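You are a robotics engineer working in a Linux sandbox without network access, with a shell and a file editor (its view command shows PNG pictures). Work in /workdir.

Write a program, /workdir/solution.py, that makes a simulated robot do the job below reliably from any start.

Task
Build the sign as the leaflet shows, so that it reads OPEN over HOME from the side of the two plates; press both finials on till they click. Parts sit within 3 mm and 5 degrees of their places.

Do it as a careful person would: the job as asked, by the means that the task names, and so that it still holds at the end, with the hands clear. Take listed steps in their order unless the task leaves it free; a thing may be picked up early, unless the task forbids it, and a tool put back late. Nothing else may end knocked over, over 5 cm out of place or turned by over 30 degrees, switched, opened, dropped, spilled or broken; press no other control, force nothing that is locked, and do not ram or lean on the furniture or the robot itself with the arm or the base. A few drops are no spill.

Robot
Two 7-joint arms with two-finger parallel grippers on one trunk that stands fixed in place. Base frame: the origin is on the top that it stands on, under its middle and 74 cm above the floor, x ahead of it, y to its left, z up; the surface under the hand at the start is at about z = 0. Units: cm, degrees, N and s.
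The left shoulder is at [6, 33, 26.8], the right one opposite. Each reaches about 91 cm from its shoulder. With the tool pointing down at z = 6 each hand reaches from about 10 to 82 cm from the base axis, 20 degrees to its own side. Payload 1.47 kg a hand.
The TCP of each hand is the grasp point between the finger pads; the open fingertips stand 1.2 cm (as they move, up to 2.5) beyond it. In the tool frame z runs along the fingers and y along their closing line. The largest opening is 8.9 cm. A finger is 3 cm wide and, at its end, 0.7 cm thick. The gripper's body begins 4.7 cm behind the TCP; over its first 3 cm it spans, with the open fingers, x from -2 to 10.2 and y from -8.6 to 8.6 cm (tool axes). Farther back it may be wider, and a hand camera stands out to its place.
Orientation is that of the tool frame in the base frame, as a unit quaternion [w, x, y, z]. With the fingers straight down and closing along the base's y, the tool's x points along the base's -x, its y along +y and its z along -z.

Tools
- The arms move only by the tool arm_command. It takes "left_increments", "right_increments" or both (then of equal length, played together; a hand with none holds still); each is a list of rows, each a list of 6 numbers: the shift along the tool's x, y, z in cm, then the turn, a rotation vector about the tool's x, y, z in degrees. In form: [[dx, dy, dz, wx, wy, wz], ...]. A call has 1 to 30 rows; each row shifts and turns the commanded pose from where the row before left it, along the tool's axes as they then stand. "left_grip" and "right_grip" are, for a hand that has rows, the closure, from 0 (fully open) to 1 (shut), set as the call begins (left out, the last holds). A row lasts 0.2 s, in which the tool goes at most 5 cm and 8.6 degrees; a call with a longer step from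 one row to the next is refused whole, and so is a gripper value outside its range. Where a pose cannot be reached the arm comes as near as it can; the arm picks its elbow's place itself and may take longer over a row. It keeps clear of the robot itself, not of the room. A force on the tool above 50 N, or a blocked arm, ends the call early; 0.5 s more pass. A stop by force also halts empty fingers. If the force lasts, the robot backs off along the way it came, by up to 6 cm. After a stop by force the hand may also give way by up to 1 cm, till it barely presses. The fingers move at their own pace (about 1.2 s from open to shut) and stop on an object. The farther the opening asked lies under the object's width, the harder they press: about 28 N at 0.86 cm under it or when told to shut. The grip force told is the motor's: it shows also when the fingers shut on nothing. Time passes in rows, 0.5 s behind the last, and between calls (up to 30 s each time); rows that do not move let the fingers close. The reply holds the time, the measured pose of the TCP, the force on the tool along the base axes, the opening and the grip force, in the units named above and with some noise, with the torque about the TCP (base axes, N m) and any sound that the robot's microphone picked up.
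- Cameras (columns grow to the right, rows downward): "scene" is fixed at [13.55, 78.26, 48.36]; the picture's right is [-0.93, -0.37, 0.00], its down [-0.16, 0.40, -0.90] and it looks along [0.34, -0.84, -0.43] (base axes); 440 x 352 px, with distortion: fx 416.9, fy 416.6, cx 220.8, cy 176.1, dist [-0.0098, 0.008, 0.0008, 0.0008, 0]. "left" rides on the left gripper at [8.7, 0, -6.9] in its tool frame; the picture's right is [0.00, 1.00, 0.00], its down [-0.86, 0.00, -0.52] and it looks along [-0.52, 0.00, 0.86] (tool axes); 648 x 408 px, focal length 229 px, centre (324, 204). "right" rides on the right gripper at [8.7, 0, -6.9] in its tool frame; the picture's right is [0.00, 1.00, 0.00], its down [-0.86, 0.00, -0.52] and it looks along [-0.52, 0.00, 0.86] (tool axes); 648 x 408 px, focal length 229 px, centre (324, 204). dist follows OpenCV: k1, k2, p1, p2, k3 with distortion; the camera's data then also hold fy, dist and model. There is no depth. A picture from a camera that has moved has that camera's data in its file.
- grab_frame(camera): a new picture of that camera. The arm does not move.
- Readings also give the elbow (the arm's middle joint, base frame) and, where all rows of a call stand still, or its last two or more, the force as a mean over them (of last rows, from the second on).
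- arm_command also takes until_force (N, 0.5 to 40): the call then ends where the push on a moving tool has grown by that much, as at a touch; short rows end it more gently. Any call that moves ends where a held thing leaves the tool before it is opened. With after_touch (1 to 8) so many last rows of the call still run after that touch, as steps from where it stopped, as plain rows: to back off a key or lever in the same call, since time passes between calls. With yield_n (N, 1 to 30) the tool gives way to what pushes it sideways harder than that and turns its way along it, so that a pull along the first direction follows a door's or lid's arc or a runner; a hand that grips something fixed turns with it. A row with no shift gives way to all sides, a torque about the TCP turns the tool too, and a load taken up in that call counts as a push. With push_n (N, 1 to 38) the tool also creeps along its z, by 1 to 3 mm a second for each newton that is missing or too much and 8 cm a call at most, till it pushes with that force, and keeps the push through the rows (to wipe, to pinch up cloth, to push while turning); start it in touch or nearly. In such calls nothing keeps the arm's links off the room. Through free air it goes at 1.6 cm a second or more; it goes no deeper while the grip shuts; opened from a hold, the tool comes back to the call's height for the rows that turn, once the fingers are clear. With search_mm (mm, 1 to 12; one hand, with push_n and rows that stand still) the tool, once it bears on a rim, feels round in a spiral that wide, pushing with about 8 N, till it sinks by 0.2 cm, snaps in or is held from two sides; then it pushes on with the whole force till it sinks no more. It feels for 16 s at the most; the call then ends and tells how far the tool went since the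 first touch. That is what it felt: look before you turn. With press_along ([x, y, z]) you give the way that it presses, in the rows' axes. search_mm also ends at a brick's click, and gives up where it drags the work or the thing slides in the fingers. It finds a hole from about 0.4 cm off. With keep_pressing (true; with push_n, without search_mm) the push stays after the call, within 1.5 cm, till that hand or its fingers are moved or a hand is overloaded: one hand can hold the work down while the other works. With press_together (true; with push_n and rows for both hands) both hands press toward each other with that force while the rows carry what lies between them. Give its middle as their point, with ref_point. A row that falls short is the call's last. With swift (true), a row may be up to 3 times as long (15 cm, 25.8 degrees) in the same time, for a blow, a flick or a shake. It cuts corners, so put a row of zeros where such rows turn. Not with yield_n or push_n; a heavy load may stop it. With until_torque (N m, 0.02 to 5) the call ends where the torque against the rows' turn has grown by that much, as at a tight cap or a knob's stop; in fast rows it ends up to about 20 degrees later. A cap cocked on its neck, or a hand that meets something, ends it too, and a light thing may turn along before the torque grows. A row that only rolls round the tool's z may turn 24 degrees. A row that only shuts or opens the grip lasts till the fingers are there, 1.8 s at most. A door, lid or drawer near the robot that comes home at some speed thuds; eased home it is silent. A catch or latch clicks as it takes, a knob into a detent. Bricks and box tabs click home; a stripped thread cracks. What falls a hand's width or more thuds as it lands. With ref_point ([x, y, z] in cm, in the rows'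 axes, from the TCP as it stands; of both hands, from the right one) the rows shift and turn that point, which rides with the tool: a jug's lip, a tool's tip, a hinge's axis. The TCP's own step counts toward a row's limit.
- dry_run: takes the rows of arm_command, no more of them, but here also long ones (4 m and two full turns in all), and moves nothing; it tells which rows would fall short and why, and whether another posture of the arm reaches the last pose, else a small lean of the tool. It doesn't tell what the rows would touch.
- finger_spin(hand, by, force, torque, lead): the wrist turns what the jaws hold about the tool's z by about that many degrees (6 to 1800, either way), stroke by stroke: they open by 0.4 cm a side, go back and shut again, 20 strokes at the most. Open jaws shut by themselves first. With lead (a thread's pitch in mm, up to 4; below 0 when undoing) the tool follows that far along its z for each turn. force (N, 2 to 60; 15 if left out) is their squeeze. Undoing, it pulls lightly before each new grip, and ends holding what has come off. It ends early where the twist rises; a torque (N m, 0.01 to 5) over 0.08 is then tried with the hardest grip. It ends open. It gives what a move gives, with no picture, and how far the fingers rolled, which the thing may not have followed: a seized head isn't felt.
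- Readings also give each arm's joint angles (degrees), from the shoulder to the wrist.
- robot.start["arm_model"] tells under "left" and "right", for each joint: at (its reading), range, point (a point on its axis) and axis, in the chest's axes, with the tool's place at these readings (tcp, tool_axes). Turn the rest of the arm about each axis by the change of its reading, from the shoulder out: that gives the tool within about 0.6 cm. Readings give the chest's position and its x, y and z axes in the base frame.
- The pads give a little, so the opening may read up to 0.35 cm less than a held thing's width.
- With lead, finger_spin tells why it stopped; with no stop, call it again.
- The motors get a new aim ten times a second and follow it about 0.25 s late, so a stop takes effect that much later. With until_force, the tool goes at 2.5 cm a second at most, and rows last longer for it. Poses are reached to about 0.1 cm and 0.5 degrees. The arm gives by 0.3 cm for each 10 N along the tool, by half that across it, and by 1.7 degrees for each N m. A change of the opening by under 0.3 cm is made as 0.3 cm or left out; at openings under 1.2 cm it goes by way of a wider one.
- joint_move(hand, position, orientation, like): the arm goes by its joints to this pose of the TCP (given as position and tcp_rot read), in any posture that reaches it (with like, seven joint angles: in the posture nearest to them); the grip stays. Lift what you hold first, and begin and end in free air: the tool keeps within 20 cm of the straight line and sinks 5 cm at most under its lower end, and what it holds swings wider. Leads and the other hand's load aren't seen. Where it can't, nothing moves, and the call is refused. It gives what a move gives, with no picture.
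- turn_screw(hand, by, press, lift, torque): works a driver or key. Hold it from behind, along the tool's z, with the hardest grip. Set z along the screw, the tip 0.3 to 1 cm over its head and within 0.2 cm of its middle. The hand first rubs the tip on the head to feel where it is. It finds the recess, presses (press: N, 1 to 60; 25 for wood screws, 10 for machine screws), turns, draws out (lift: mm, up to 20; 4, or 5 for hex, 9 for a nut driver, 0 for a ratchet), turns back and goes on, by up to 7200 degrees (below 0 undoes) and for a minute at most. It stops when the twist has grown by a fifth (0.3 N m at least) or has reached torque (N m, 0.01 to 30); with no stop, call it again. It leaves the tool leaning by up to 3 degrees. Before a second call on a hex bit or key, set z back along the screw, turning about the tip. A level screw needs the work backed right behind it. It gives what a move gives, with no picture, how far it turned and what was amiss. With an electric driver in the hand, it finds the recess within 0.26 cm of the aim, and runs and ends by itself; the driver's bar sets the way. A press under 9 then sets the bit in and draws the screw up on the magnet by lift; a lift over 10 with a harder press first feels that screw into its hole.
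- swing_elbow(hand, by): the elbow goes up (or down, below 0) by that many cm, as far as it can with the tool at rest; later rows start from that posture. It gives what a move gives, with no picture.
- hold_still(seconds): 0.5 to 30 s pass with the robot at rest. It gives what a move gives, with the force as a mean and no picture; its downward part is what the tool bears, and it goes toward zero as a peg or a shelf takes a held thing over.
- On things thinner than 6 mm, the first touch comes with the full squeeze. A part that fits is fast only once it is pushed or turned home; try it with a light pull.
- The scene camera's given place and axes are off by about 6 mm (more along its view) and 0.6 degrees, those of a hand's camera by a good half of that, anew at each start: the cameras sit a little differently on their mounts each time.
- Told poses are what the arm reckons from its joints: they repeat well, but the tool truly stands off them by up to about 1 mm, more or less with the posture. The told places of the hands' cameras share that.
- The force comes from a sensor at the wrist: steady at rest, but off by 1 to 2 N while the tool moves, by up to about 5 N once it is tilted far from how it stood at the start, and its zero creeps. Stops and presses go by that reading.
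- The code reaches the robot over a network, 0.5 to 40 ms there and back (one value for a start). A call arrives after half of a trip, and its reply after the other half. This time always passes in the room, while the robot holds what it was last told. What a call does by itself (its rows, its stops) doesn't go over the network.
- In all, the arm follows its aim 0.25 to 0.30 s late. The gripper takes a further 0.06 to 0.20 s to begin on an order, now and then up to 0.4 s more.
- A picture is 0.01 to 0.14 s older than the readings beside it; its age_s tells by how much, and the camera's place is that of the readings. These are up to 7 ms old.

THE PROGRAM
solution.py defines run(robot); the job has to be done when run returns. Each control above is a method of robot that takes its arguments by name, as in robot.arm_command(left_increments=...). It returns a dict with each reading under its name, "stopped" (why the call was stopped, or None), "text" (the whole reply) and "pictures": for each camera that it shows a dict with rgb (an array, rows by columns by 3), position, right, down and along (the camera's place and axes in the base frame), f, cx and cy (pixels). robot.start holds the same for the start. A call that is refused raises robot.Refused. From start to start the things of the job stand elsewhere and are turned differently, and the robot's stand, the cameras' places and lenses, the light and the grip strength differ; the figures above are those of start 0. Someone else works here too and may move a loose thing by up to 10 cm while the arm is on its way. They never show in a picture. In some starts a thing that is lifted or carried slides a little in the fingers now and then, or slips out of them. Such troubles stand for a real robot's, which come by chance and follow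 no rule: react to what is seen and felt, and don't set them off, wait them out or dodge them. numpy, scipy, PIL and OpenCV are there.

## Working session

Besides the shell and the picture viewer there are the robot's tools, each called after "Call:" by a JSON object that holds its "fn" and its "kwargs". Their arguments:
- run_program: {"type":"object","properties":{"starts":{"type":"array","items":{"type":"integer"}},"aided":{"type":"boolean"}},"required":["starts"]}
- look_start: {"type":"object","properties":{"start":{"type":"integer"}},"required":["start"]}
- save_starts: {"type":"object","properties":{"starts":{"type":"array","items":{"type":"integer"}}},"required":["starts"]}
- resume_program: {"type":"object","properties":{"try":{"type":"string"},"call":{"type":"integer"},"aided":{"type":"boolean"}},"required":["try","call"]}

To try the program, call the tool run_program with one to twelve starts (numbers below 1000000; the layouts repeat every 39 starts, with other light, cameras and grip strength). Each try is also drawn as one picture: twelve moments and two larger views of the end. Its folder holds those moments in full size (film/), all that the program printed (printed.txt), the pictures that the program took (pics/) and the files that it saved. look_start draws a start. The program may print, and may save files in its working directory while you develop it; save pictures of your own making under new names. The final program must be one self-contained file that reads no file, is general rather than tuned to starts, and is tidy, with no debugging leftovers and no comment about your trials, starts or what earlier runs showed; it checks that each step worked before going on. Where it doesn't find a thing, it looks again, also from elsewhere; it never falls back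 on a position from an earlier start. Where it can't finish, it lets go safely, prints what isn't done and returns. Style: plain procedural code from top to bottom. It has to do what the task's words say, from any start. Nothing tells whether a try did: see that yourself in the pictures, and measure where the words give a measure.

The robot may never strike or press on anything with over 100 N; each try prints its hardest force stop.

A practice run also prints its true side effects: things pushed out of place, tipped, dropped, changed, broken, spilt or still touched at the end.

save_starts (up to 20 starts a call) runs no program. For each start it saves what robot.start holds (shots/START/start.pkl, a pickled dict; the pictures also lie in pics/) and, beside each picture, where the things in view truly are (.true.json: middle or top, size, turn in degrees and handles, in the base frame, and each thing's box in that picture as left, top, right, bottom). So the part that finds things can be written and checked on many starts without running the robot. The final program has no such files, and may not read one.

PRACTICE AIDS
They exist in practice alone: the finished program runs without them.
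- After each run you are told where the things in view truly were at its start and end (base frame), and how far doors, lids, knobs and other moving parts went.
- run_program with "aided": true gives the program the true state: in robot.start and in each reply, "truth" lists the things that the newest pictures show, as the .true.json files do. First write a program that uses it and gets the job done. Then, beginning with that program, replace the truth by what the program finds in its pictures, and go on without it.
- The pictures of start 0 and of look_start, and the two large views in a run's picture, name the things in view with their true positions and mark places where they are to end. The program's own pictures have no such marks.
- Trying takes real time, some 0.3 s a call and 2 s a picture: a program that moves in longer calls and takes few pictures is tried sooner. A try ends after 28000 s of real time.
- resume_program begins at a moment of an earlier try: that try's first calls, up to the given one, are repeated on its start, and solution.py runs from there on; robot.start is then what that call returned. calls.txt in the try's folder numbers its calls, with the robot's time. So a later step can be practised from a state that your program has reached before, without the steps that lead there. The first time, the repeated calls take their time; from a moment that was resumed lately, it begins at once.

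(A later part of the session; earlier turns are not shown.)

```bash
cd /workdir; cat src/d_find.py
```

```text
# ---------------------------------------------------------------- finding parts

CELL = 0.5
GROUND = np.stack(np.meshgrid(np.arange(-12, 80, CELL), np.arange(-100, 75, CELL), indexing="ij"), -1)
LEAST_MATCH = {"white": 0.33, "wood": 0.45, "red": 0.42, "green": 0.42, "blue": 0.42}
ON_TABLE = np.array([1.5, 1.5, 0, 0, 0, 6])
ANYHOW = np.array([0.6, 0.6, 0.6, 10.0, 10.0, 6.0])
AS_LAID, FALLEN, PROPPED = range(3)


def known():
    return [part for part in state["parts"] if part["pose"] is not None]


def colour_map(view, colour):
    """How much each pixel looks like a part of this colour. White parts show by their edges."""
    if colour not in view["colours"]:
        view["colours"][colour] = np.int16(likeness(view, colour) * PACKING)
    return view["colours"][colour]


def likeness(view, colour):
    tone = np.log(smooth(view) + 4)
    red, green, blue = (tone - np.median(tone[::4, ::4], (0, 1))).transpose(2, 0, 1)
    redness, blueness = red - green, blue - green
    purple = redness + 0.5 * blueness
    if colour == "white":
        neutral = np.clip((0.25 - np.hypot(purple * 2, blueness)) * 12, 0, 1)
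        return cv2.GaussianBlur(length(view["fine"] / PACKING) * cv2.erode(neutral, np.ones((3, 3))), (0, 0), 2) * 2
    margin = {"red": purple - 0.2, "green": -purple - 0.17,
              "blue": np.minimum(blueness - 0.15 * green - 0.25, 0.2 - abs(purple)),
              "wood": np.minimum(-blueness - 0.16, 0.2 - abs(purple))}[colour]
    return np.clip(0.5 + margin * 10, 0, 1)


def behind_leaflet(view, points):
    if state["leaflet"] is None:
        return np.zeros(points.shape[:-1], bool)
    face = inv(state["leaflet"] @ turn(x=-LEAFLET_LEAN))
    eye, points = apply(face, view["told"][:3, 3]), apply(face, points)
    crossing = eye + (points - eye) * (eye[1] / (eye[1] - np.maximum(points[..., 1:2], 0.1)))
    return (points[..., 1] > 0) & (abs(crossing[..., 0]) < 21.5) & (crossing[..., 2] < LEAFLET_FACE + 1)


def unexplained(view):
    """A copy of a view without the leaflet's print and the edges of the parts whose places are known."""
    camera, (rows, columns) = camera_of(view), view["free"].shape
    pixels = np.stack(np.meshgrid(np.arange(1.5, columns, 4), np.arange(1.5, rows, 4)), -1)
    rays = np.dstack([(pixels - view["centre"]) / view["f"], np.ones(pixels.shape[:2])]) @ camera[:3, :3].T
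    ends = camera[:3, 3] + rays * camera[2, 3] / np.maximum(-rays[..., 2:], 0.05)
    keep = cv2.erode(cv2.resize(np.uint8(~behind_leaflet(view, ends)), (columns, rows)), np.ones((5, 5)))
    for part in known():
        points, directions = seen_outline(view, part["kind"], part["pose"])
        strokes, depth = project(view, points[:, None] + directions[:, None] * [[-0.3], [0.3]])
        cv2.polylines(keep, list(np.int32(np.round(strokes[depth.min(1) > 3]))), False, 0, 4)
    fine = view["fine"] * keep[..., None]
    return {**view, "fine": fine, "coarse": cv2.GaussianBlur(fine, (0, 0), 1.5), "colours": {}}


def votes(views, colour, height):
    """A plan of the table that tells where the views agree on a colour at this height."""
    cells = np.dstack([GROUND, np.full(GROUND.shape[:2], height)])
    total, weights = np.zeros(GROUND.shape[:2]), 0.2 / 40 ** 2
    for view in views:
        pixels, depth = project(view, cells)
        weight = (in_sight(view, pixels, depth) & ~behind_leaflet(view, cells)) / length(cells - view["told"][:3, 3]) ** 2
        total, weights = total + weight * sample(colour_map(view, colour), pixels), weights + weight
    return np.float32(total / weights)


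def resting(kind, rotation):
    """The pose of a part that lies like this with its middle over the origin."""
    low = apply(rotation, edges_of(kind)[:, 0] if kind in GLYPHS else part_points(kind))[:, 2].min()
    if kind == "finial":
        low = min(apply(rotation, BALL)[2] - BALL_RADIUS, 0 if rotation[2, 2] > 0.9 else np.inf)
    return shift(*-apply(rotation, UP * SIZE[kind][2] / 2)[:2], -low) @ rotation


def rests_of(kind, manner=FALLEN):
    """The ways in which a part can lie: as the kit is laid out, on any face, or else on the plinth
    or propped up by something."""
    if kind in ("post", "finial"):
        faces = [turn(y=90 if kind == "post" else 85), np.eye(4)]
        slants = [turn(y=angle) for angle in (45, 60, 75, 105, 120, 135) if kind == "post"]
    else:
        flat = 91.7 if kind in GLYPHS else 90
        faces = [np.eye(4), turn(x=flat), turn(x=180), turn(x=-flat), turn(y=90), turn(y=-90)]
        slants = [rotation for angle in range(0, 360, 18) if angle % 90
                  for rotation in (turn(x=angle), turn(y=angle), turn(y=angle) @ turn(x=90))]
    if kind == "rail":
        faces = faces[:3]
        slants = [turn(y=angle) @ face for angle in (-12, -6, 6, 12) for face in faces] + [turn(x=30), turn(x=60)]
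    rests = [resting(kind, rotation) for rotation in faces]
    if manner == PROPPED:
        return [shift(z=SIZE["plinth"][2]) @ rest for rest in rests] + [resting(kind, rotation) for rotation in slants]
    return rests if manner == FALLEN else rests[:1]


def likely_spots(plan, kind, rest, count, preference=1.0):
    """Places and headings at which the part's footprint stands out in a plan of votes."""
    extent = np.ptp(apply(rest, part_points(kind)), axis=0)[:2]
    half = int(length(extent) / 2 / CELL) + 6
    x, y = np.mgrid[-half:half + 1, -half:half + 1] * CELL
    yaws = np.arange(0, 180, 3 if extent.max() > 20 else 10)
    fits = []
    for c, s in zip(np.cos(np.radians(yaws)), np.sin(np.radians(yaws))):
        beyond = np.maximum(abs(c * x + s * y) - extent[0] / 2, abs(c * y - s * x) - extent[1] / 2)
        core, ring = beyond < 0.1, (beyond > 1) & (beyond < 2.5)
        fits.append(cv2.filter2D(plan, -1, core / core.sum() - 0.8 * ring / ring.sum()))
    best, which, spots = np.max(fits, 0), np.argmax(fits, 0), []
    best *= (best > 0.12) * preference
    while len(spots) < count and best.max() > 0:
        i = np.unravel_index(best.argmax(), best.shape)
        spots.append(shift(*GROUND[i]) @ turn(z=yaws[which[i]]))
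        best[length(GROUND - GROUND[i]) < max(2.6, extent.max() / 3)] = 0
    return spots


def nearest_views(views, point, count):
    """The closest views that show a point."""
    showing = [view for view in views
               if in_sight(view, *project(view, point[None]))[0] and not behind_leaflet(view, point) and distances(
                   np.linspace(view["told"][:3, 3], point, 20), robot_obstacles()).min() > 0]
    return sorted(showing, key=lambda view: length(view["told"][:3, 3] - point))[:count]


def agreement(view, kind, pose, layer, slides=np.zeros((1, 2)), cover=(), axes=np.eye(3)[:2], crosswise=False):
    """How many pixels of the model's outline lie on edges that run the same way, for each slide of
    the model along the axes; and how many are in sight. crosswise counts only level edges."""
    points, directions = seen_outline(view, kind, pose, cover)
    pixels, depth = project(view, points)
    along = project(view, points + 0.4 * directions)[0] - pixels
    weight = length(along) * in_sight(view, pixels, depth) * (unit(along)[:, 0] ** 2 if crosswise else 1)
    rates = np.stack([project(view, points + axis)[0] - project(view, points - axis)[0]
                      for axis in axes / 2]).reshape(len(axes), -1)
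    grain = sample(view[layer], pixels + (slides @ rates).reshape(len(slides), -1, 2))
    wanted = grain_across(unit(along)) * weight[:, None]
    return grain.reshape(len(slides), -1) @ wanted.ravel(), weight.sum()


def match(kind, pose, views, cover=()):
    """The evidence for a part at this pose, and the share of its outline that is borne out."""
    found, sought = np.sum([np.hstack(agreement(view, kind, pose, "fine", cover=cover)) for view in views], 0)
    return found - 0.3 * sought, found / (sought + 20)


def evidence_of(find):
    return find["match"][0]


def search(kind, spot, rest, views, span, step, spread=ON_TABLE):
    """The best poses of a part near a spot, one each way round, after a coarse search."""
    steps = np.arange(-span, span + 0.1, step)
    slides = np.stack(np.meshgrid(steps, steps), -1).reshape(-1, 2)
    size = np.ptp(apply(rest, part_points(kind))[:, :2], axis=0).max()
    yaws = np.arange(0, 180, 12) if size < 8 else np.arange(-3, 4) * 55 / size
    one_sided = SYMMETRY.get(kind) != 2 or rest[2, 2] < 0.9
    if one_sided:
        yaws = np.r_[yaws, yaws + 180]
    tried = []
    for yaw in yaws:
        pose = spot @ turn(z=yaw) @ rest
        found, sought = map(sum, zip(*(agreement(view, kind, pose, "coarse", slides) for view in views)))
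        tried.append((found.max() - 0.15 * sought, yaw, moved(pose, (*slides[found.argmax()], 0))))
    tried.sort(key=lambda entry: -entry[0])
    rivals = [entry for entry in tried if one_sided and abs((entry[1] - tried[0][1]) % 360 - 180) < 60]
    poses = [refine(kind, entry[2], views, spread, middle_of(kind, entry[2])) for entry in tried[:1] + rivals[:1]]
    return sorted(({"kind": kind, "pose": pose, "match": match(kind, pose, views)} for pose in poses),
                  key=evidence_of, reverse=True)


def middle_of(kind, pose):
    return shift(*apply(pose, (0, 0, SIZE[kind][2] / 2)))


def camera_shift(views):
    """The shift of a camera on its mount that best lays the open fingers' outline on its pictures."""
    grain = cv2.GaussianBlur(grain_map(sum(map(smooth, views)) / len(views)), (0, 0), 1.5)
    shifts = np.mgrid[-0.9:0.91:0.1, -0.9:0.91:0.1, -1.6:1.61:0.2].reshape(3, -1).T
    rows = finger_outline()
    ends = [apply(inv(MOUNT), rows[:, 0] + k * rows[:, 1]) - shifts[:, None] for k in (0, 0.1)]
    pixels, ahead = (p[..., :2] / p[..., 2:] * views[0]["f"] + views[0]["centre"] for p in ends)
    return shifts[(sample(grain, pixels) * grain_across(unit(ahead - pixels))).sum((1, 2)).argmax()]


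def calibrate(views):
    """Fits the cameras' places on their mounts to the open fingers and to the plinth."""
    spread, total = np.r_[np.tile((0.3, 0.3, 0.6, 0.4, 0.4, 0.4), 2), ON_TABLE], np.zeros(18)
    for i, hand in enumerate(HANDS):
        total[6 * i:6 * i + 3] = camera_shift([view for view in views if view["hand"] == hand])
        state["camera_error"][hand] = twist(total[6 * i:6 * i + 6])
    plinth = state["parts"][0]
    find_sign(nearest_views(views, plinth["pose"][:3, 3] + 3 * UP, 6))
    for reach in np.repeat((8, 5, 3, 2, 1.5), 3):
        state["camera_error"] = {"left": twist(total[:6]), "right": twist(total[6:12])}
        rows, frame = [], shift(*plinth["pose"][:3, 3])
        for view in views:
            found = finger_edges(view, min(reach, 3)), model_edges(view, "plinth", plinth["pose"], reach)
            for on_plinth, (points, distance, rate, weight) in enumerate(found):
                rates = np.zeros((len(points), 3, 6))
                rates[:, HANDS.index(view["hand"])] = -rates_for(camera_of(view), points, rate)
                rates[:, 2] = on_plinth * rates_for(frame, points, rate)
                rows.append((rates.reshape(-1, 18), distance, weight))
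        total[12:] = 0
        total += solve(*(np.concatenate(column) for column in zip(*rows)), reach, spread, total)
        plinth["pose"] = frame @ twist(total[12:]) @ inv(frame) @ plinth["pose"]
    for view in views:
        mask_gripper(view)
    rough, state["leaflet"] = state["leaflet"], None
    leaflet, share = find_leaflet(views, plinth["pose"])
    state["leaflet"] = leaflet if share > LEAST_MATCH["white"] else rough


def find_leaflet(views, plinth):
    """The leaflet stands somewhere behind the plinth and faces the robot."""
    steps = np.arange(-1.6, 1.7, 0.4)
    slides, tried = np.stack(np.meshgrid(steps, steps), -1).reshape(-1, 2), []
    views = nearest_views(views, plinth[:3, 3] + (16, 0, 3), 5) or views
    for x in np.arange(10, 35, 3.5):
        for y in np.arange(-14, 15, 3.5):
            for yaw in np.arange(-96, -83, 2):
                pose = shift(*plinth[:2, 3] + (x, y)) @ turn(z=yaw)
                found = sum(agreement(view, "leaflet", pose, "coarse", slides)[0] for view in views)
                tried.append((np.max(found), moved(pose, (*slides[np.argmax(found)], 0))))
    pose = refine("leaflet", max(tried, key=lambda entry: entry[0])[1], views, ON_TABLE, reaches=(8, 6, 4, 3, 2))
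    return pose, match("leaflet", pose, views)[1]


def tint(kind, pose, views):
    """How much of the part's colour the views show along its middle."""
    if COLOUR[kind] == "white":
        return 1.0
    width, _, height = SIZE[kind]
    share = np.linspace(-1, 1, 9)[:, None]
    points = apply(pose, {"post": 4.7 * UP + share * 4 * UP, "finial": BALL + share * 0.8 * UP}.get(
        kind, 0.9 * height * UP + share * (0.45 * width, 0, 0)))
    shown = np.concatenate([sample(colour_map(view, COLOUR[kind]), pixels)[in_sight(view, pixels, depth)]
                            for view in views for pixels, depth in [project(view, points)]])
    return shown.sum() / (len(shown) + 1)


def fits_near(kinds, spot, rest, views, spread):
    """The best fits of each of these like-sized kinds near a spot. A rail fits fairly well when it is
    off by a slot, so it is tried that far to both sides too."""
    views = nearest_views(views, middle_of(kinds[0], spot @ rest)[:3, 3], 5)
    if not views:
        return []
    first = max((search(kinds[0], spot @ shift(x), rest, views[:4], 3.0, 0.5)[0]
                 for x in ((0, -PITCH, PITCH) if kinds[0] == "rail" else (0,))), key=evidence_of)
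    if first["match"][1] < 0.6 * LEAST_MATCH[COLOUR[kinds[0]]]:
        return []
    finds = [find for kind in kinds for find in search(kind, first["pose"] @ inv(rest), rest, views, 1.8, 0.36, spread)]
    return [find for find in finds if find["match"][1] > LEAST_MATCH[COLOUR[find["kind"]]]
            and tint(find["kind"], find["pose"], views) > 0.4]


def overlap(a, b):
    points = apply(a["pose"], part_points(a["kind"]))
    return distances(points, part_obstacles(b["kind"], b["pose"])).min() < -0.4


def likelihood(parts):
    """For each cell of the table, how likely one of these lost parts is there. A letter is only sought
    near its last places, as much else is white."""
    far = 0.0 if parts[0]["kind"] in GLYPHS else 0.4
    if not all(part["traces"] for part in parts):
        return np.ones(GROUND.shape[:2])
    away = np.min([length(GROUND - spot[:2]) for part in parts for spot in part["traces"]], 0)
    return np.where(away < 28, far + (1 - far) * np.exp(-(away / 18) ** 2), far)


def free_votes(views, colour, on_plinth):
    """The votes for a colour on the free table, or on the plinth."""
    plinth, level = state["parts"][0], on_plinth * SIZE["plinth"][2]
    plan = votes(views, colour, level + (1.8 if colour == "white" else 1.3))
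    cells = np.dstack([GROUND, np.full(plan.shape, level + 1.3)])
    taken = robot_obstacles() + room_obstacles()[:2] + cover_for(None)
    plan[distances(cells, taken) < (1.2 if colour == "white" else 0.2)] = 0
    plan[(GROUND[..., 0] < -3) | (abs(GROUND[..., 1] - state["leaflet"][1, 3] - 2) > 50)] = 0
    return plan * (distances(cells, part_obstacles("plinth", plinth["pose"])) < 4) if on_plinth else plan


def locate(parts, views, manner):
    """Looks for parts that are alike in colour and size; sets the poses of those it finds, and gives them."""
    if not parts:
        return []
    kinds = sorted({part["kind"] for part in parts})
    white, views = kinds[0] in GLYPHS, [unexplained(view) for view in views]
    plans, kept, nearness = {}, [], likelihood(parts)
    for rest in rests_of(kinds[0], manner):
        raised = apply(rest, part_points(kinds[0]))[:, 2].min() > 2
        if raised not in plans:
            plans[raised] = free_votes(views, COLOUR[kinds[0]], raised)
        count = len(parts) + ((22, 4, 1) if white else (2, 2, 1))[manner]
        for spot in likely_spots(plans[raised], kinds[0], turn(x=90) if white and manner else rest, count, nearness):
            sure = [finds[0] for finds in kept if finds[0]["match"][1] > 0.48]
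            if white and manner == AS_LAID and (len(sure) >= len(parts) or any(
                    length(spot[:3, 3] - find["pose"][:3, 3]) < 3.2 for find in sure)):
                continue
            finds = [find for find in fits_near(kinds, spot, rest, views, ANYHOW if manner == PROPPED else ON_TABLE)
                     if not any(overlap(find, part) for part in known())]
            if finds:
                kept = best_apart(kept + [sorted(finds, key=evidence_of, reverse=True)])
    assign(parts, kept[:len(parts)])
    return [part for part in parts if part["pose"] is not None]


def best_apart(spots):
    """Of lists of rival fits, the best ones that don't overlap, best first. A rail's plain faces fit
    wherever its slotted one does, so rails go by evidence instead of share."""
    kept = []
    for finds in sorted(spots, key=lambda finds: -finds[0]["match"][finds[0]["kind"] != "rail"]):
        if not any(overlap(finds[0], rival[0]) for rival in kept):
            kept.append(finds)
    return kept


def assign(parts, spots):
    """Shares out spots among parts so that the evidence is greatest. Notes for each how much better
    than the least it matches, and by how much it leads its rivals."""
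    best = [[next((find for find in finds if find["kind"] == part["kind"]), None) for finds in spots] for part in parts]
    evidence = np.array([[evidence_of(find) if find else -1e6 for find in row] for row in best])
    for i, j in zip(*linear_sum_assignment(-evidence.reshape(len(parts), -1))):
        if best[i][j]:
            rivals = [evidence_of(find) for find in spots[j] if find is not best[i][j]]
            parts[i].update(pose=best[i][j]["pose"], lead=evidence[i, j] - max(rivals, default=-999),
                            excess=best[i][j]["match"][1] - LEAST_MATCH[COLOUR[parts[i]["kind"]]])
```

```bash
cd /workdir; cat src/e_arm.py src/f_move.py
```

```text
# ---------------------------------------------------------------- arm kinematics

def other(hand):
    return HANDS[1 - HANDS.index(hand)]


def joints(hand):
    return np.array(state["reading"][hand + "_joint angles"], float)


def tool(hand):
    w, x, y, z = state["reading"][hand + "_tcp_rot"]
    T = shift(*state["reading"][hand + "_position"])
    T[:3, :3] = Rotation.from_quat([x, y, z, w]).as_matrix()
    return moved(T, state["bias"][hand])


def gap_of(hand):
    return state["reading"][hand + "_finger_gap"]


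def chain(hand, q):
    """Joint points, joint axes and tool poses for rows of joint angles."""
    model = state["arm_model"][hand]
    angles = np.radians(np.atleast_2d(q) - model["at"])
    R, t = np.tile(np.eye(3), (len(angles), 1, 1)), np.tile(state["chest"], (len(angles), 1))
    points, axes = [], []
    for angle, axis, point in zip(angles.T, unit(np.array(model["axis"])), np.array(model["point"])):
        points.append(R @ point + t)
        axes.append(R @ axis)
        K = np.cross(np.eye(3), axis)
        R = R @ (np.eye(3) + np.sin(angle)[:, None, None] * K + (1 - np.cos(angle))[:, None, None] * (K @ K))
        t = points[-1] - R @ point
    T = np.tile(np.eye(4), (len(angles), 1, 1))
    T[:, :3, :3], T[:, :3, 3] = R @ np.array(model["tool_axes"]).T, R @ model["tcp"] + t
    return np.stack(points, 1), np.stack(axes, 1), T


def converge(hand, goals, q, free=(1, 1, 1, 1, 1, 1, 1), rounds=14):
    """Damped least squares from q to the goal poses; gives the angles and which arrived."""
    q = np.array(np.atleast_2d(q), float)
    for _ in range(rounds):
        points, axes, T = chain(hand, q)
        miss = goals[..., :3, :3] @ T[:, :3, :3].transpose(0, 2, 1)
        spin = np.stack([miss[:, 2, 1] - miss[:, 1, 2], miss[:, 0, 2] - miss[:, 2, 0],
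                         miss[:, 1, 0] - miss[:, 0, 1]], 1) / 2
        angle = np.arctan2(length(spin), (np.trace(miss, axis1=1, axis2=2) - 1) / 2)
        error = np.c_[(goals[..., :3, 3] - T[:, :3, 3]) / 30, unit(spin) * angle[:, None]]
        J = np.concatenate([np.cross(axes, T[:, None, :3, 3] - points) / 30, axes], 2) * np.array(free)[:, None]
        step = (J @ np.linalg.solve(J.transpose(0, 2, 1) @ J + 2e-3 * np.eye(6), error[..., None]))[..., 0]
        q += np.degrees(step * np.minimum(1, 0.5 / (abs(step).max(1, keepdims=True) + 1e-9)))
    return q, length(error) < 2e-3


def awkwardness(hand, q):
    """A cost of postures: low with the elbow up and the joints far from their ends."""
    low, high = np.array(state["arm_model"][hand]["range"]).T
    room = np.minimum(q - low, high - q)
    cost = (abs(q[:, 2]) / 60 + abs(q[:, 4]) / 200 + np.clip(1 - room / 22, 0, 1).sum(1) * 2
            + np.clip(1 - q[:, 5] / 20, 0, 1.5) + np.clip(-q[:, 1] - 60, 0, 99) / 15)
    return np.where((room > (8, 8, 8, 5, 8, 8, 9)).all(1), cost, np.inf)


def postures(hand, goals):
    """For each goal pose, several postures that reach it and their costs (inf where none does)."""
    offset = goals[:, :3, 3] - state["chest"] - state["arm_model"][hand]["point"][0]
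    base = heading(offset.T) * state["arm_model"][hand]["axis"][0][2]
    seeds = np.array([(-swivel, -10, swivel, 125, wrist, 60, 0) for swivel in (0, -30, 30)
                      for wrist in (0, -75, 75)], float)
    q = np.tile(seeds, (len(goals), 1))
    q[:, 0] += np.repeat(base, len(seeds))
    goals = np.repeat(goals, len(seeds), 0)
    q, arrived = converge(hand, goals, q, (1, 1, 0, 1, 1, 1, 1), 26)
    q[:, 6] = (q[:, 6] + 180) % 360 - 180
    cost = np.where(arrived, awkwardness(hand, q), np.inf)
    return q.reshape(-1, len(seeds), 7), cost.reshape(-1, len(seeds))


# ---------------------------------------------------------------- clearance
# An obstacle is a box with rounded edges: (pose of its middle, half sizes, radius).

def block(frame, xs, ys, zs, radius=0.0):
    low, high = np.array([xs, ys, zs], float).T
    return frame @ shift(*(low + high) / 2), (high - low) / 2, radius


TABLE = block(np.eye(4), (-100, 200), (-200, 200), (-50, 0))


def distances(points, obstacles):
    """From each point to the nearest obstacle."""
    nearest = np.full(points.shape[:-1], 30.0)
    flat = points.reshape(-1, 3)
    low, high = flat.min(0), flat.max(0)
    for pose, half, radius in obstacles:
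        centre, extent = pose[:3, 3], abs(pose[:3, :3]) @ half + radius + 12
        if (centre + extent > low).all() and (centre - extent < high).all():
            d = abs((flat - centre) @ pose[:3, :3]) - half
            beyond = np.maximum(d, 0)
            d = np.sqrt(np.einsum("ij,ij->i", beyond, beyond)) + np.minimum(np.maximum(np.maximum(
                d[:, 0], d[:, 1]), d[:, 2]), 0)
            nearest = np.minimum(nearest, d.reshape(nearest.shape) - radius)
    return nearest


def fill(hulls, spacing):
    """Points that span convex pieces."""
    points = list(hulls)
    for hull in hulls:
        a, b = (hull[i] for i in np.triu_indices(len(hull), 1))
        steps = np.linspace(0, 1, int(length(a - b).max() / spacing) + 2)[:, None, None]
        points.append((a + steps * (b - a)).reshape(-1, 3))
    points = np.concatenate(points)
    return points[np.unique(np.round(points / spacing * 1.2), axis=0, return_index=True)[1]]


@lru_cache(None)
def hand_points(gap):
    """Points of the whole hand in tool axes, and the room that each should keep."""
    body, *fingers = gripper_hulls(gap)
    far = [body, np.r_[corners((-3, 3), (-5, 5), (-9,)), corners((-3.5, 3.5), (-4, 4), (-15,))],
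           corners((-5.6, -3), (-1.8, 1.8), (-8.1, -11.9)), corners((7.3, 10.4), (-1.4, 1.4), (-6.5, -9.7)),
           np.array([(3.5, 0, -12.5), (8, 0, -9.5)])]
    points = np.concatenate([*fingers, fill(fingers, 0.9), *far, fill(far, 1.8)])
    return points, np.interp(-points[:, 2], (2, 5, 7), (0.0, 0.1, 0.5))


def arm_balls(hand, q):
    """Middles and radii of balls that cover the arm from the shoulder to the flange."""
    points, axes, T = chain(hand, q)
    shoulder, upper, elbow, wrist, flange = (points[:, j] for j in (0, 2, 3, 4, 6))
    side, back = axes[:, 1], -T[:, :3, 2]
    balls = [(shoulder, 5.5), (shoulder + 6.5 * side, 5.5), (0.7 * shoulder + 0.3 * upper + 6 * side, 5.5),
             (0.5 * shoulder + 0.5 * upper + 2 * side, 5.5), (0.25 * shoulder + 0.75 * upper, 5.5), (elbow, 9)]
    balls += [(elbow + k * (wrist - elbow), radius) for k, radius in ((0.3, 7.5), (0.55, 6), (0.8, 6), (1, 6))]
    balls += [(flange + k * back, 4.3) for k in (10, 6, 2)]
    return np.stack([middle for middle, _ in balls], 1), np.array([radius for _, radius in balls])


def robot_obstacles():
    """The camera mast between the arms, and the arms' columns."""
    origin = np.eye(4)
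    found = [block(origin, (-1.5, 1.5), (-1.5, 1.5), (0, 5.5), 3), block(origin, (-11, 8.5), (-2.8, 2.8), (8, 12)),
             block(shift(z=10) @ turn(y=-12), (-2, 2), (-1.8, 1.8), (0, 70))]
    for hand in HANDS:
        foot = shift(*state["arm_model"][hand]["point"][0][:2])
        found += [block(foot, (0, 0), (0, 0), (0, 24), 4.7), block(foot, (-4.6, 4.6), (-4.6, 4.6), (0, 0), 1.2),
                  block(foot, (-8.5, -4), (-2.5, 2.5), (2, 6))]
    return found


def idle_obstacles(hand, q):
    middles, radii = arm_balls(hand, q)
    T = chain(hand, q)[2][0]
    return ([(shift(*middle), np.zeros(3), radius) for middle, radius in zip(middles[0], radii)]
            + [block(T, (-5.6, 10.4), (-8.6, 8.6), (-15, 2.5))])


def reserved_for(hand, alone=False):
    """The wide berth that the robot gives to the hand's own column and to the other arm."""
    column = block(shift(*state["arm_model"][hand]["point"][0][:2]), (0, 0), (0, 0), (12, 24), 9.0)
    idle = idle_obstacles(other(hand), PARK if alone else joints(other(hand)))
    return [column] + [(pose, half, radius + (9 if i < 2 else 4)) for i, (pose, half, radius) in enumerate(idle)]


def room_obstacles():
    """The leaflet, the wall behind it, and the space left to other people's things on both sides."""
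    leaflet, (right, left) = state["leaflet"], state["sides"]
    if leaflet is None:
        return [block(np.eye(4), (20, 150), (-150, 150), (0, 26))]
    square = shift(*leaflet[:2, 3])
    return [block(leaflet @ turn(x=-LEAFLET_LEAN), (-21.3, 21.3), (-0.3, 12), (-8, LEAFLET_FACE)),
            block(square, (21, 60), (-150, 150), (0, 150)),
            block(square, (-40, 21), (-150, right), (0, 17)), block(square, (-12, 21), (-150, -64), (0, 36)),
            block(square, (-29, 21), (left, 150), (0, 7.5)), block(square, (-32, 21), (70, 150), (0, 30)),
            block(square, (0, 21), (51, 150), (0, 38))]


def part_obstacles(kind, pose):
    width, depth, height = SIZE[kind]
    if kind == "finial":
        return [block(pose, (0, 0), (0, 0), (1.0, BALL[2]), BALL_RADIUS + 0.1)]
    if kind in GLYPHS:
        return [block(pose, (-2.2, 2.2), (-0.9, 0.9), (0, FOOT)), block(pose, (-2.1, 2.1), (-0.7, 0.7), (0, height))]
    return [block(pose, (-width / 2, width / 2), (-depth / 2, depth / 2), (0, height))]


def obstacles_for(hand, but=None, alone=False):
    """All that this hand has to keep clear of, save the table and the part but."""
    found = room_obstacles() + robot_obstacles()
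    found += idle_obstacles(other(hand), PARK if alone else joints(other(hand)))
    for part in state["parts"]:
        if part is not but and part["pose"] is not None:
            found += part_obstacles(part["kind"], part["pose"])
    return found


@lru_cache(None)
def part_points(kind):
    width, depth, height = SIZE[kind]
    return fill([corners((-width / 2, width / 2), (-depth / 2, depth / 2), (0, height))], 1.2)


def placed(poses, points):
    return points @ poses[:, :3, :3].transpose(0, 2, 1) + poses[:, None, :3, 3]


def hand_room(poses, gap, obstacles):
    points, margins = hand_points(round(gap, 1))
    return (distances(placed(poses, points), obstacles) - margins).min(1)


def arm_room(hand, q, gap, obstacles):
    """The least room of the arm's links to the obstacles, and of the hand to its own upper arm."""
    middles, radii = arm_balls(hand, q)
    room = (distances(middles[:, 4:], obstacles) - radii[4:]).min(1)
    points = placed(chain(hand, q)[2], hand_points(round(gap, 1))[0][::5])
    points = np.concatenate([points, middles[:, 9:]], 1)
    own = length(points[:, :, None] - middles[:, None, :4]) - radii[:4]
    own[:, -4:] -= radii[9:, None]
    return np.minimum(room, own.min((1, 2)))


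def berth(hand, q, gap, reserved):
    """How far postures keep out of the reserved space."""
    middles, radii = arm_balls(hand, q)
    return np.minimum(hand_room(chain(hand, q)[2], gap, reserved),
                      (distances(middles[:, 6:], reserved[1:]) - radii[6:]).min(1))


def doubt(hand, q, gap):
    """A cost of postures that the robot may refuse, or with the wrist where it didn't get to."""
    wrists, misses = chain(hand, q)[0][:, 4], np.zeros(len(q))
    for which, posture in state["missed"]:
        misses += (which == hand) & (length(wrists - chain(hand, posture)[0][0, 4]) < 4.5)
    return (2 * np.clip(1 - berth(hand, q, gap, reserved_for(hand, alone=True)), 0, None)
            + np.where(misses < 2, 20 * misses, np.inf))

# ---------------------------------------------------------------- moving

PARK = np.array([-50.0, -35, 0, 120, 0, 95, -40])
FULL_GAP = 8.88


def call(control, **arguments):
    state["reading"] = getattr(state["robot"], control)(**arguments)
    state["clicks"] += any(sound in str(state["reading"].get("heard")) for sound in ("snap", "click"))
    return state["reading"]


def closure(gap):
    return float(np.interp(gap, (0, 1.81, 3.59, 5.27, FULL_GAP), (1, 0.8, 0.6, 0.4, 0)))


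def rows_between(start, end, step, swing=8.0):
    """Rows that lead the tool along the straight line from one pose to another."""
    way, spin = end[:3, 3] - start[:3, 3], rotvec(inv(start) @ end)
    n = max(1, int(np.ceil(max(length(way) / step, length(spin) / swing))))
    return [[*map(float, (start @ turn(*spin * i / n))[:3, :3].T @ way / n), *map(float, spin / n)]
            for i in range(n)]


def play(hand, rows, gap=None, **options):
    """Plays rows; tells whether they all ran."""
    if gap is not None:
        options[hand + "_grip"] = closure(gap)
    for i in range(0, len(rows), 30):
        if call("arm_command", **{hand + "_increments": rows[i:i + 30]}, **options)["stopped"]:
            return False
    return True


def near(a, b, distance, angle):
    return length(a[:3, 3] - b[:3, 3]) < distance and length(rotvec(inv(a) @ b)) < angle


def glide(hand, goal, step=3.0, gap=None, **options):
    """Moves the tool straight to a pose; tells whether it got there. Rows count from the pose
    that was last commanded, where that is known."""
    aimed = moved(state["aimed"][hand], state["bias"][hand])
    ran = play(hand, rows_between(aimed if near(aimed, tool(hand), 0.15, 0.7) else tool(hand), goal, step), gap, **options)
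    state["aimed"][hand] = moved(goal if ran else tool(hand), -state["bias"][hand])
    return ran and near(tool(hand), goal, 0.5, 2.5)


def set_gap(hand, gap):
    if abs(gap_of(hand) - gap) > 0.2:
        play(hand, [[0.0] * 6], gap)


def room_at(hand, q, obstacles):
    """The room, up to 3 cm, that the arm and its load have in these postures."""
    poses, gap, load = chain(hand, q)[2], gap_of(hand), state["load"]
    room = np.minimum(arm_room(hand, q, gap, obstacles), 3.0)
    close = distances(placed(poses, hand_points(round(gap, 1))[0][::12]), obstacles).min(1) < 7
    if close.any():
        room[close] = np.minimum(room[close], hand_room(poses[close], gap, obstacles))
    if load and load["hand"] == hand:
        room = np.minimum(room, distances(placed(poses @ load["pose"], part_points(load["kind"])), obstacles).min(1))
    return room


def risk(hand, a, b, obstacles):
    """A cost of the straight line in joint space between two postures: inf where something is in the way."""
    count = int(abs(b - a)[:6].max() / 1.8 + abs(b - a)[6] / 8) + 4
    shares = np.sin(np.linspace(0, np.pi / 2, count)) ** 2
    q, gone = a + np.outer(shares, b - a), shares * abs(b - a)[:6].max()
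    room = room_at(hand, q, obstacles)
    if room.min() < min(0.3, room[0] - 0.05, room[-1] - 0.05):
        return np.inf
    spare = berth(hand, q[np.r_[0:count:3, -1]], gap_of(hand), reserved_for(hand))
    wanted = np.minimum(np.minimum(room[0] + gone / 10, room[-1] + (gone[-1] - gone) / 10), 2.8)
    return 8 * max(0, (wanted - room).max() - 0.3) + 3 * max(0, min(0, spare[0], spare[-1]) - spare.min() - 0.5)


def stepping_stones(hand, ends, obstacles):
    """Free postures above and on the robot's side of two others, and some high up between them."""
    stones = []
    for q, pose in zip(ends, chain(hand, ends)[2]):
        inward = unit((state["arm_model"][hand]["point"][0] - pose[:3, 3]) * (1, 1, 0))
        shifts = [max(height - pose[2, 3], 5) * UP + way * inward for height in (22, 29, 37) for way in (0, 10, 20)]
        shifts += [3 * UP, 6 * UP, 10 * UP, 3 * UP + 10 * inward, 3 * UP - 7 * pose[:3, 2]]
        found, arrived = converge(hand, np.array([moved(pose, by) for by in shifts]), np.tile(q, (len(shifts), 1)))
        stones += [*found[arrived], np.r_[q[0], PARK[1:6], q[6]], np.r_[q[0], -10, 0, 115, 0, 75, q[6]]]
    pairs = np.array(stones)[state["dice"].integers(len(stones), size=(2, 16))]
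    stones = np.r_[stones, pairs.mean(0) + state["dice"].normal(size=(16, 7)) * (15, 15, 10, 20, 20, 25, 40)]
    stones = stones[~np.tril(abs(stones[:, None] - stones).max(2) < 5, -1).any(1)]
    return stones[np.isfinite(awkwardness(hand, stones)) & (room_at(hand, stones, obstacles) > 2)
                  & (berth(hand, stones, gap_of(hand), reserved_for(hand)) > -1)]


def route(hand, end, refused):
    """The best postures by which to go to another, or None: high up with an empty hand, low with a
    load. Ways are checked as they are needed."""
    obstacles, ends = obstacles_for(hand) + [TABLE], np.array([joints(hand), end])
    stones = np.r_[ends, stepping_stones(hand, ends, obstacles)]
    costs = (abs(stones[:, None] - stones) / (45, 45, 45, 45, 60, 60, 90)).max(2) + 0.3
    heights = chain(hand, stones)[2][:, 2, 3]
    dislike = np.maximum(heights - 14, 0) / 6 if state["load"] else np.maximum(30 - heights, 0) / 15
    costs *= 1 + np.maximum(dislike[:, None], dislike)
    checked = np.zeros(costs.shape, bool)
    for posture in refused:
        costs[0, abs(stones - posture).max(1) < 12] = np.inf
    while True:
        total, before = shortest_path(np.where(checked | (checked.sum() < 400), costs, np.inf), indices=0,
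                                      return_predecessors=True)
        if not np.isfinite(total[1]):
            return None
        path = [1]
        while path[0]:
            path.insert(0, before[path[0]])
        unchecked = [(a, b) for a, b in zip(path, path[1:]) if not checked[a, b]]
        if not unchecked:
            return stones[path[1:]]
        for a, b in unchecked:
            extra = risk(hand, stones[a], stones[b], obstacles)
            costs[a, b], checked[a, b] = costs[a, b] + extra, True
            if extra > 1:
                break


def straight(hand, a, b):
    """Whether the tool goes fairly straight along a line in joint space. The robot picks its own way
    between two postures, so moves down among the parts are kept short."""
    path = chain(hand, np.linspace(a, b, 11))[2][:, :3, 3]
    chord = np.linspace(path[0], path[-1], 11)
    return (length(path - chord).max() < 14 and path[:, 2].min() > min(path[0, 2], path[-1, 2]) - 3.5
            and (abs(b - a).max() < 56 or path[:, 2].min() > 20))


def joint_move(hand, q):
    """Asks for a move to a posture; tells whether the robot took it on."""
    pose = chain(hand, q)[2][0]
    x, y, z, w = Rotation.from_matrix(pose[:3, :3]).as_quat().tolist()
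    try:
        call("joint_move", hand=hand, position=pose[:3, 3].tolist(), orientation=[w, x, y, z], like=q.tolist())
    except state["robot"].Refused:
        return False
    state["aimed"][hand] = pose
    return True


def trace(hand, q):
    """Leads the tool by rows along the path that a line in joint space gives it."""
    poses = chain(hand, np.linspace(joints(hand), q, int(abs(q - joints(hand)).max() / 6) + 2))[2]
    play(hand, [row for a, b in zip(poses, poses[1:]) for row in rows_between(a, b, 4.0)])
    state["aimed"][hand] = poses[-1]


def follow(hand, q):
    """Goes to a posture along the straight line in joint space, in legs as long as the robot takes.
    Tells whether it arrived, or gives None if a move was stopped."""
    for _ in range(12):
        start = joints(hand)
        legs = [start + (q - start) / count for count in (1, 2, 3, 5, 10, 20)]
        legs = [leg for leg in legs if straight(hand, start, leg)]
        leg = next((leg for leg in legs[:3] if joint_move(hand, leg)), None)
        if leg is None:
            trace(hand, leg := legs[0])
        if state["reading"]["stopped"]:
            return None
        points, _, poses = chain(hand, [q, leg, joints(hand)])
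        if length(points[1] - points[2]).max() > 9 or not near(poses[1], poses[2], 2, 6):
            return False
        if near(poses[0], poses[1], 0.01, 0.1):
            return True
    return False


def travel(hand, q):
    """Takes the arm to a posture through free air; tells whether it arrived."""
    if not state["load"] and room_at(hand, joints(hand)[None], obstacles_for(hand) + [TABLE])[0] < 0.5:
        withdraw(hand)
    refused = []
    while len(refused) < 3 and (stones := route(hand, q, refused)) is not None:
        for stone in stones:
            arrived = abs(stone - joints(hand)).max() < 0.5 or follow(hand, stone)
            if not arrived:
                break
        if arrived is not False:
            return bool(arrived)
        refused.append(stone)
    state["missed"].append((hand, q))
    return False


def parked(hand):
    return abs(joints(hand) - PARK)[:6].max() < 10


def park(hand):
    return parked(hand) or travel(hand, np.r_[PARK[:6], joints(hand)[6]])


def go_to(hand, q, gap):
    """Parks the other arm and takes this one to a posture, with its fingers at this opening."""
    if not park(other(hand)):
        return False
    set_gap(hand, gap)
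    return travel(hand, q)


def withdraw(hand, distance=7.0):
    """Draws the hand out from among the parts by the freest straight way."""
    start, obstacles, choices = tool(hand), obstacles_for(hand) + [TABLE], []
    for share in np.linspace(0, 1, 5):
        out = unit(share * UP - (1 - share) * start[:3, 2]) * distance
        poses = np.array([moved(start, k * out) for k in (0.1, 0.2, 0.35, 0.5, 0.75, 1)])
        q, arrived = converge(hand, poses, np.tile(joints(hand), (len(poses), 1)))
        room = np.minimum(hand_room(poses, gap_of(hand), obstacles), arm_room(hand, q, gap_of(hand), obstacles))
        choices.append((min(room.min(), 0.3) * 10 + room[-1] - 5 * (~arrived).sum(), poses[-1]))
    return glide(hand, max(choices, key=lambda choice: choice[0])[1], 1.5)


def look(hand):
    view = make_view(hand, state["robot"].grab_frame(camera=hand)["pictures"][hand], gap_of(hand))
    state["bias"][hand] = state["bias"][hand] + view["tool"][:3, 3] - tool(hand)[:3, 3]
    return view


def viewpoint(point, azimuth, height, lean, turns):
    """The hand and posture from which a camera best sees a point from about this side."""
    options = np.array([(a, b, c) for a in turns for b in (0, 15, 30) for c in (0, 7, 14)], float)
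    goals = np.array([shift(*point) @ turn(z=azimuth + a) @ turn(y=-lean - b) @ shift(z=height + c) @ DOWN
                      for a, b, c in options])
    penalties = np.c_[abs((options[:, 0] + 90) % 180 - 90), options[:, 1:]] @ (1 / 40, 1 / 20, 1 / 7)
    best = None, None, np.inf
    for hand in HANDS:
        obstacles = obstacles_for(hand, alone=True)
        blocking = [box for box in obstacles if distances(point[None], [box])[0] > 0.2]
        blocked = hidden((goals @ MOUNT)[:, :3, 3], point, blocking)
        room = np.where(hand_room(goals, FULL_GAP, obstacles + [TABLE]) > 2, 0, np.inf)
        q, cost = postures(hand, goals)
        q, cost = q.reshape(-1, 7), (cost + (penalties + 3 * blocked + room)[:, None]).ravel()
        q, cost = q[np.argsort(cost)[:60]], np.sort(cost)[:60]
        cost += np.where(arm_room(hand, q, FULL_GAP, obstacles + [TABLE]) > 2, 0, np.inf)
        cost += doubt(hand, q, FULL_GAP) + 0.5 * ((hand == "left") != (point[1] > 0))
        if cost.min() < best[2]:
            best = hand, q[cost.argmin()], cost.min()
    return best[:2]


def visit(viewpoints):
    """Takes a picture from each of the viewpoints that can be reached."""
    views = []
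    for hand in sorted(HANDS, key=parked):
        stops = [q for which, q in viewpoints if which == hand]
        while stops:
            if go_to(hand, stops.pop(np.argmin([abs(q - joints(hand)).max() for q in stops])), FULL_GAP):
                views.append(look(hand))
    return views
```

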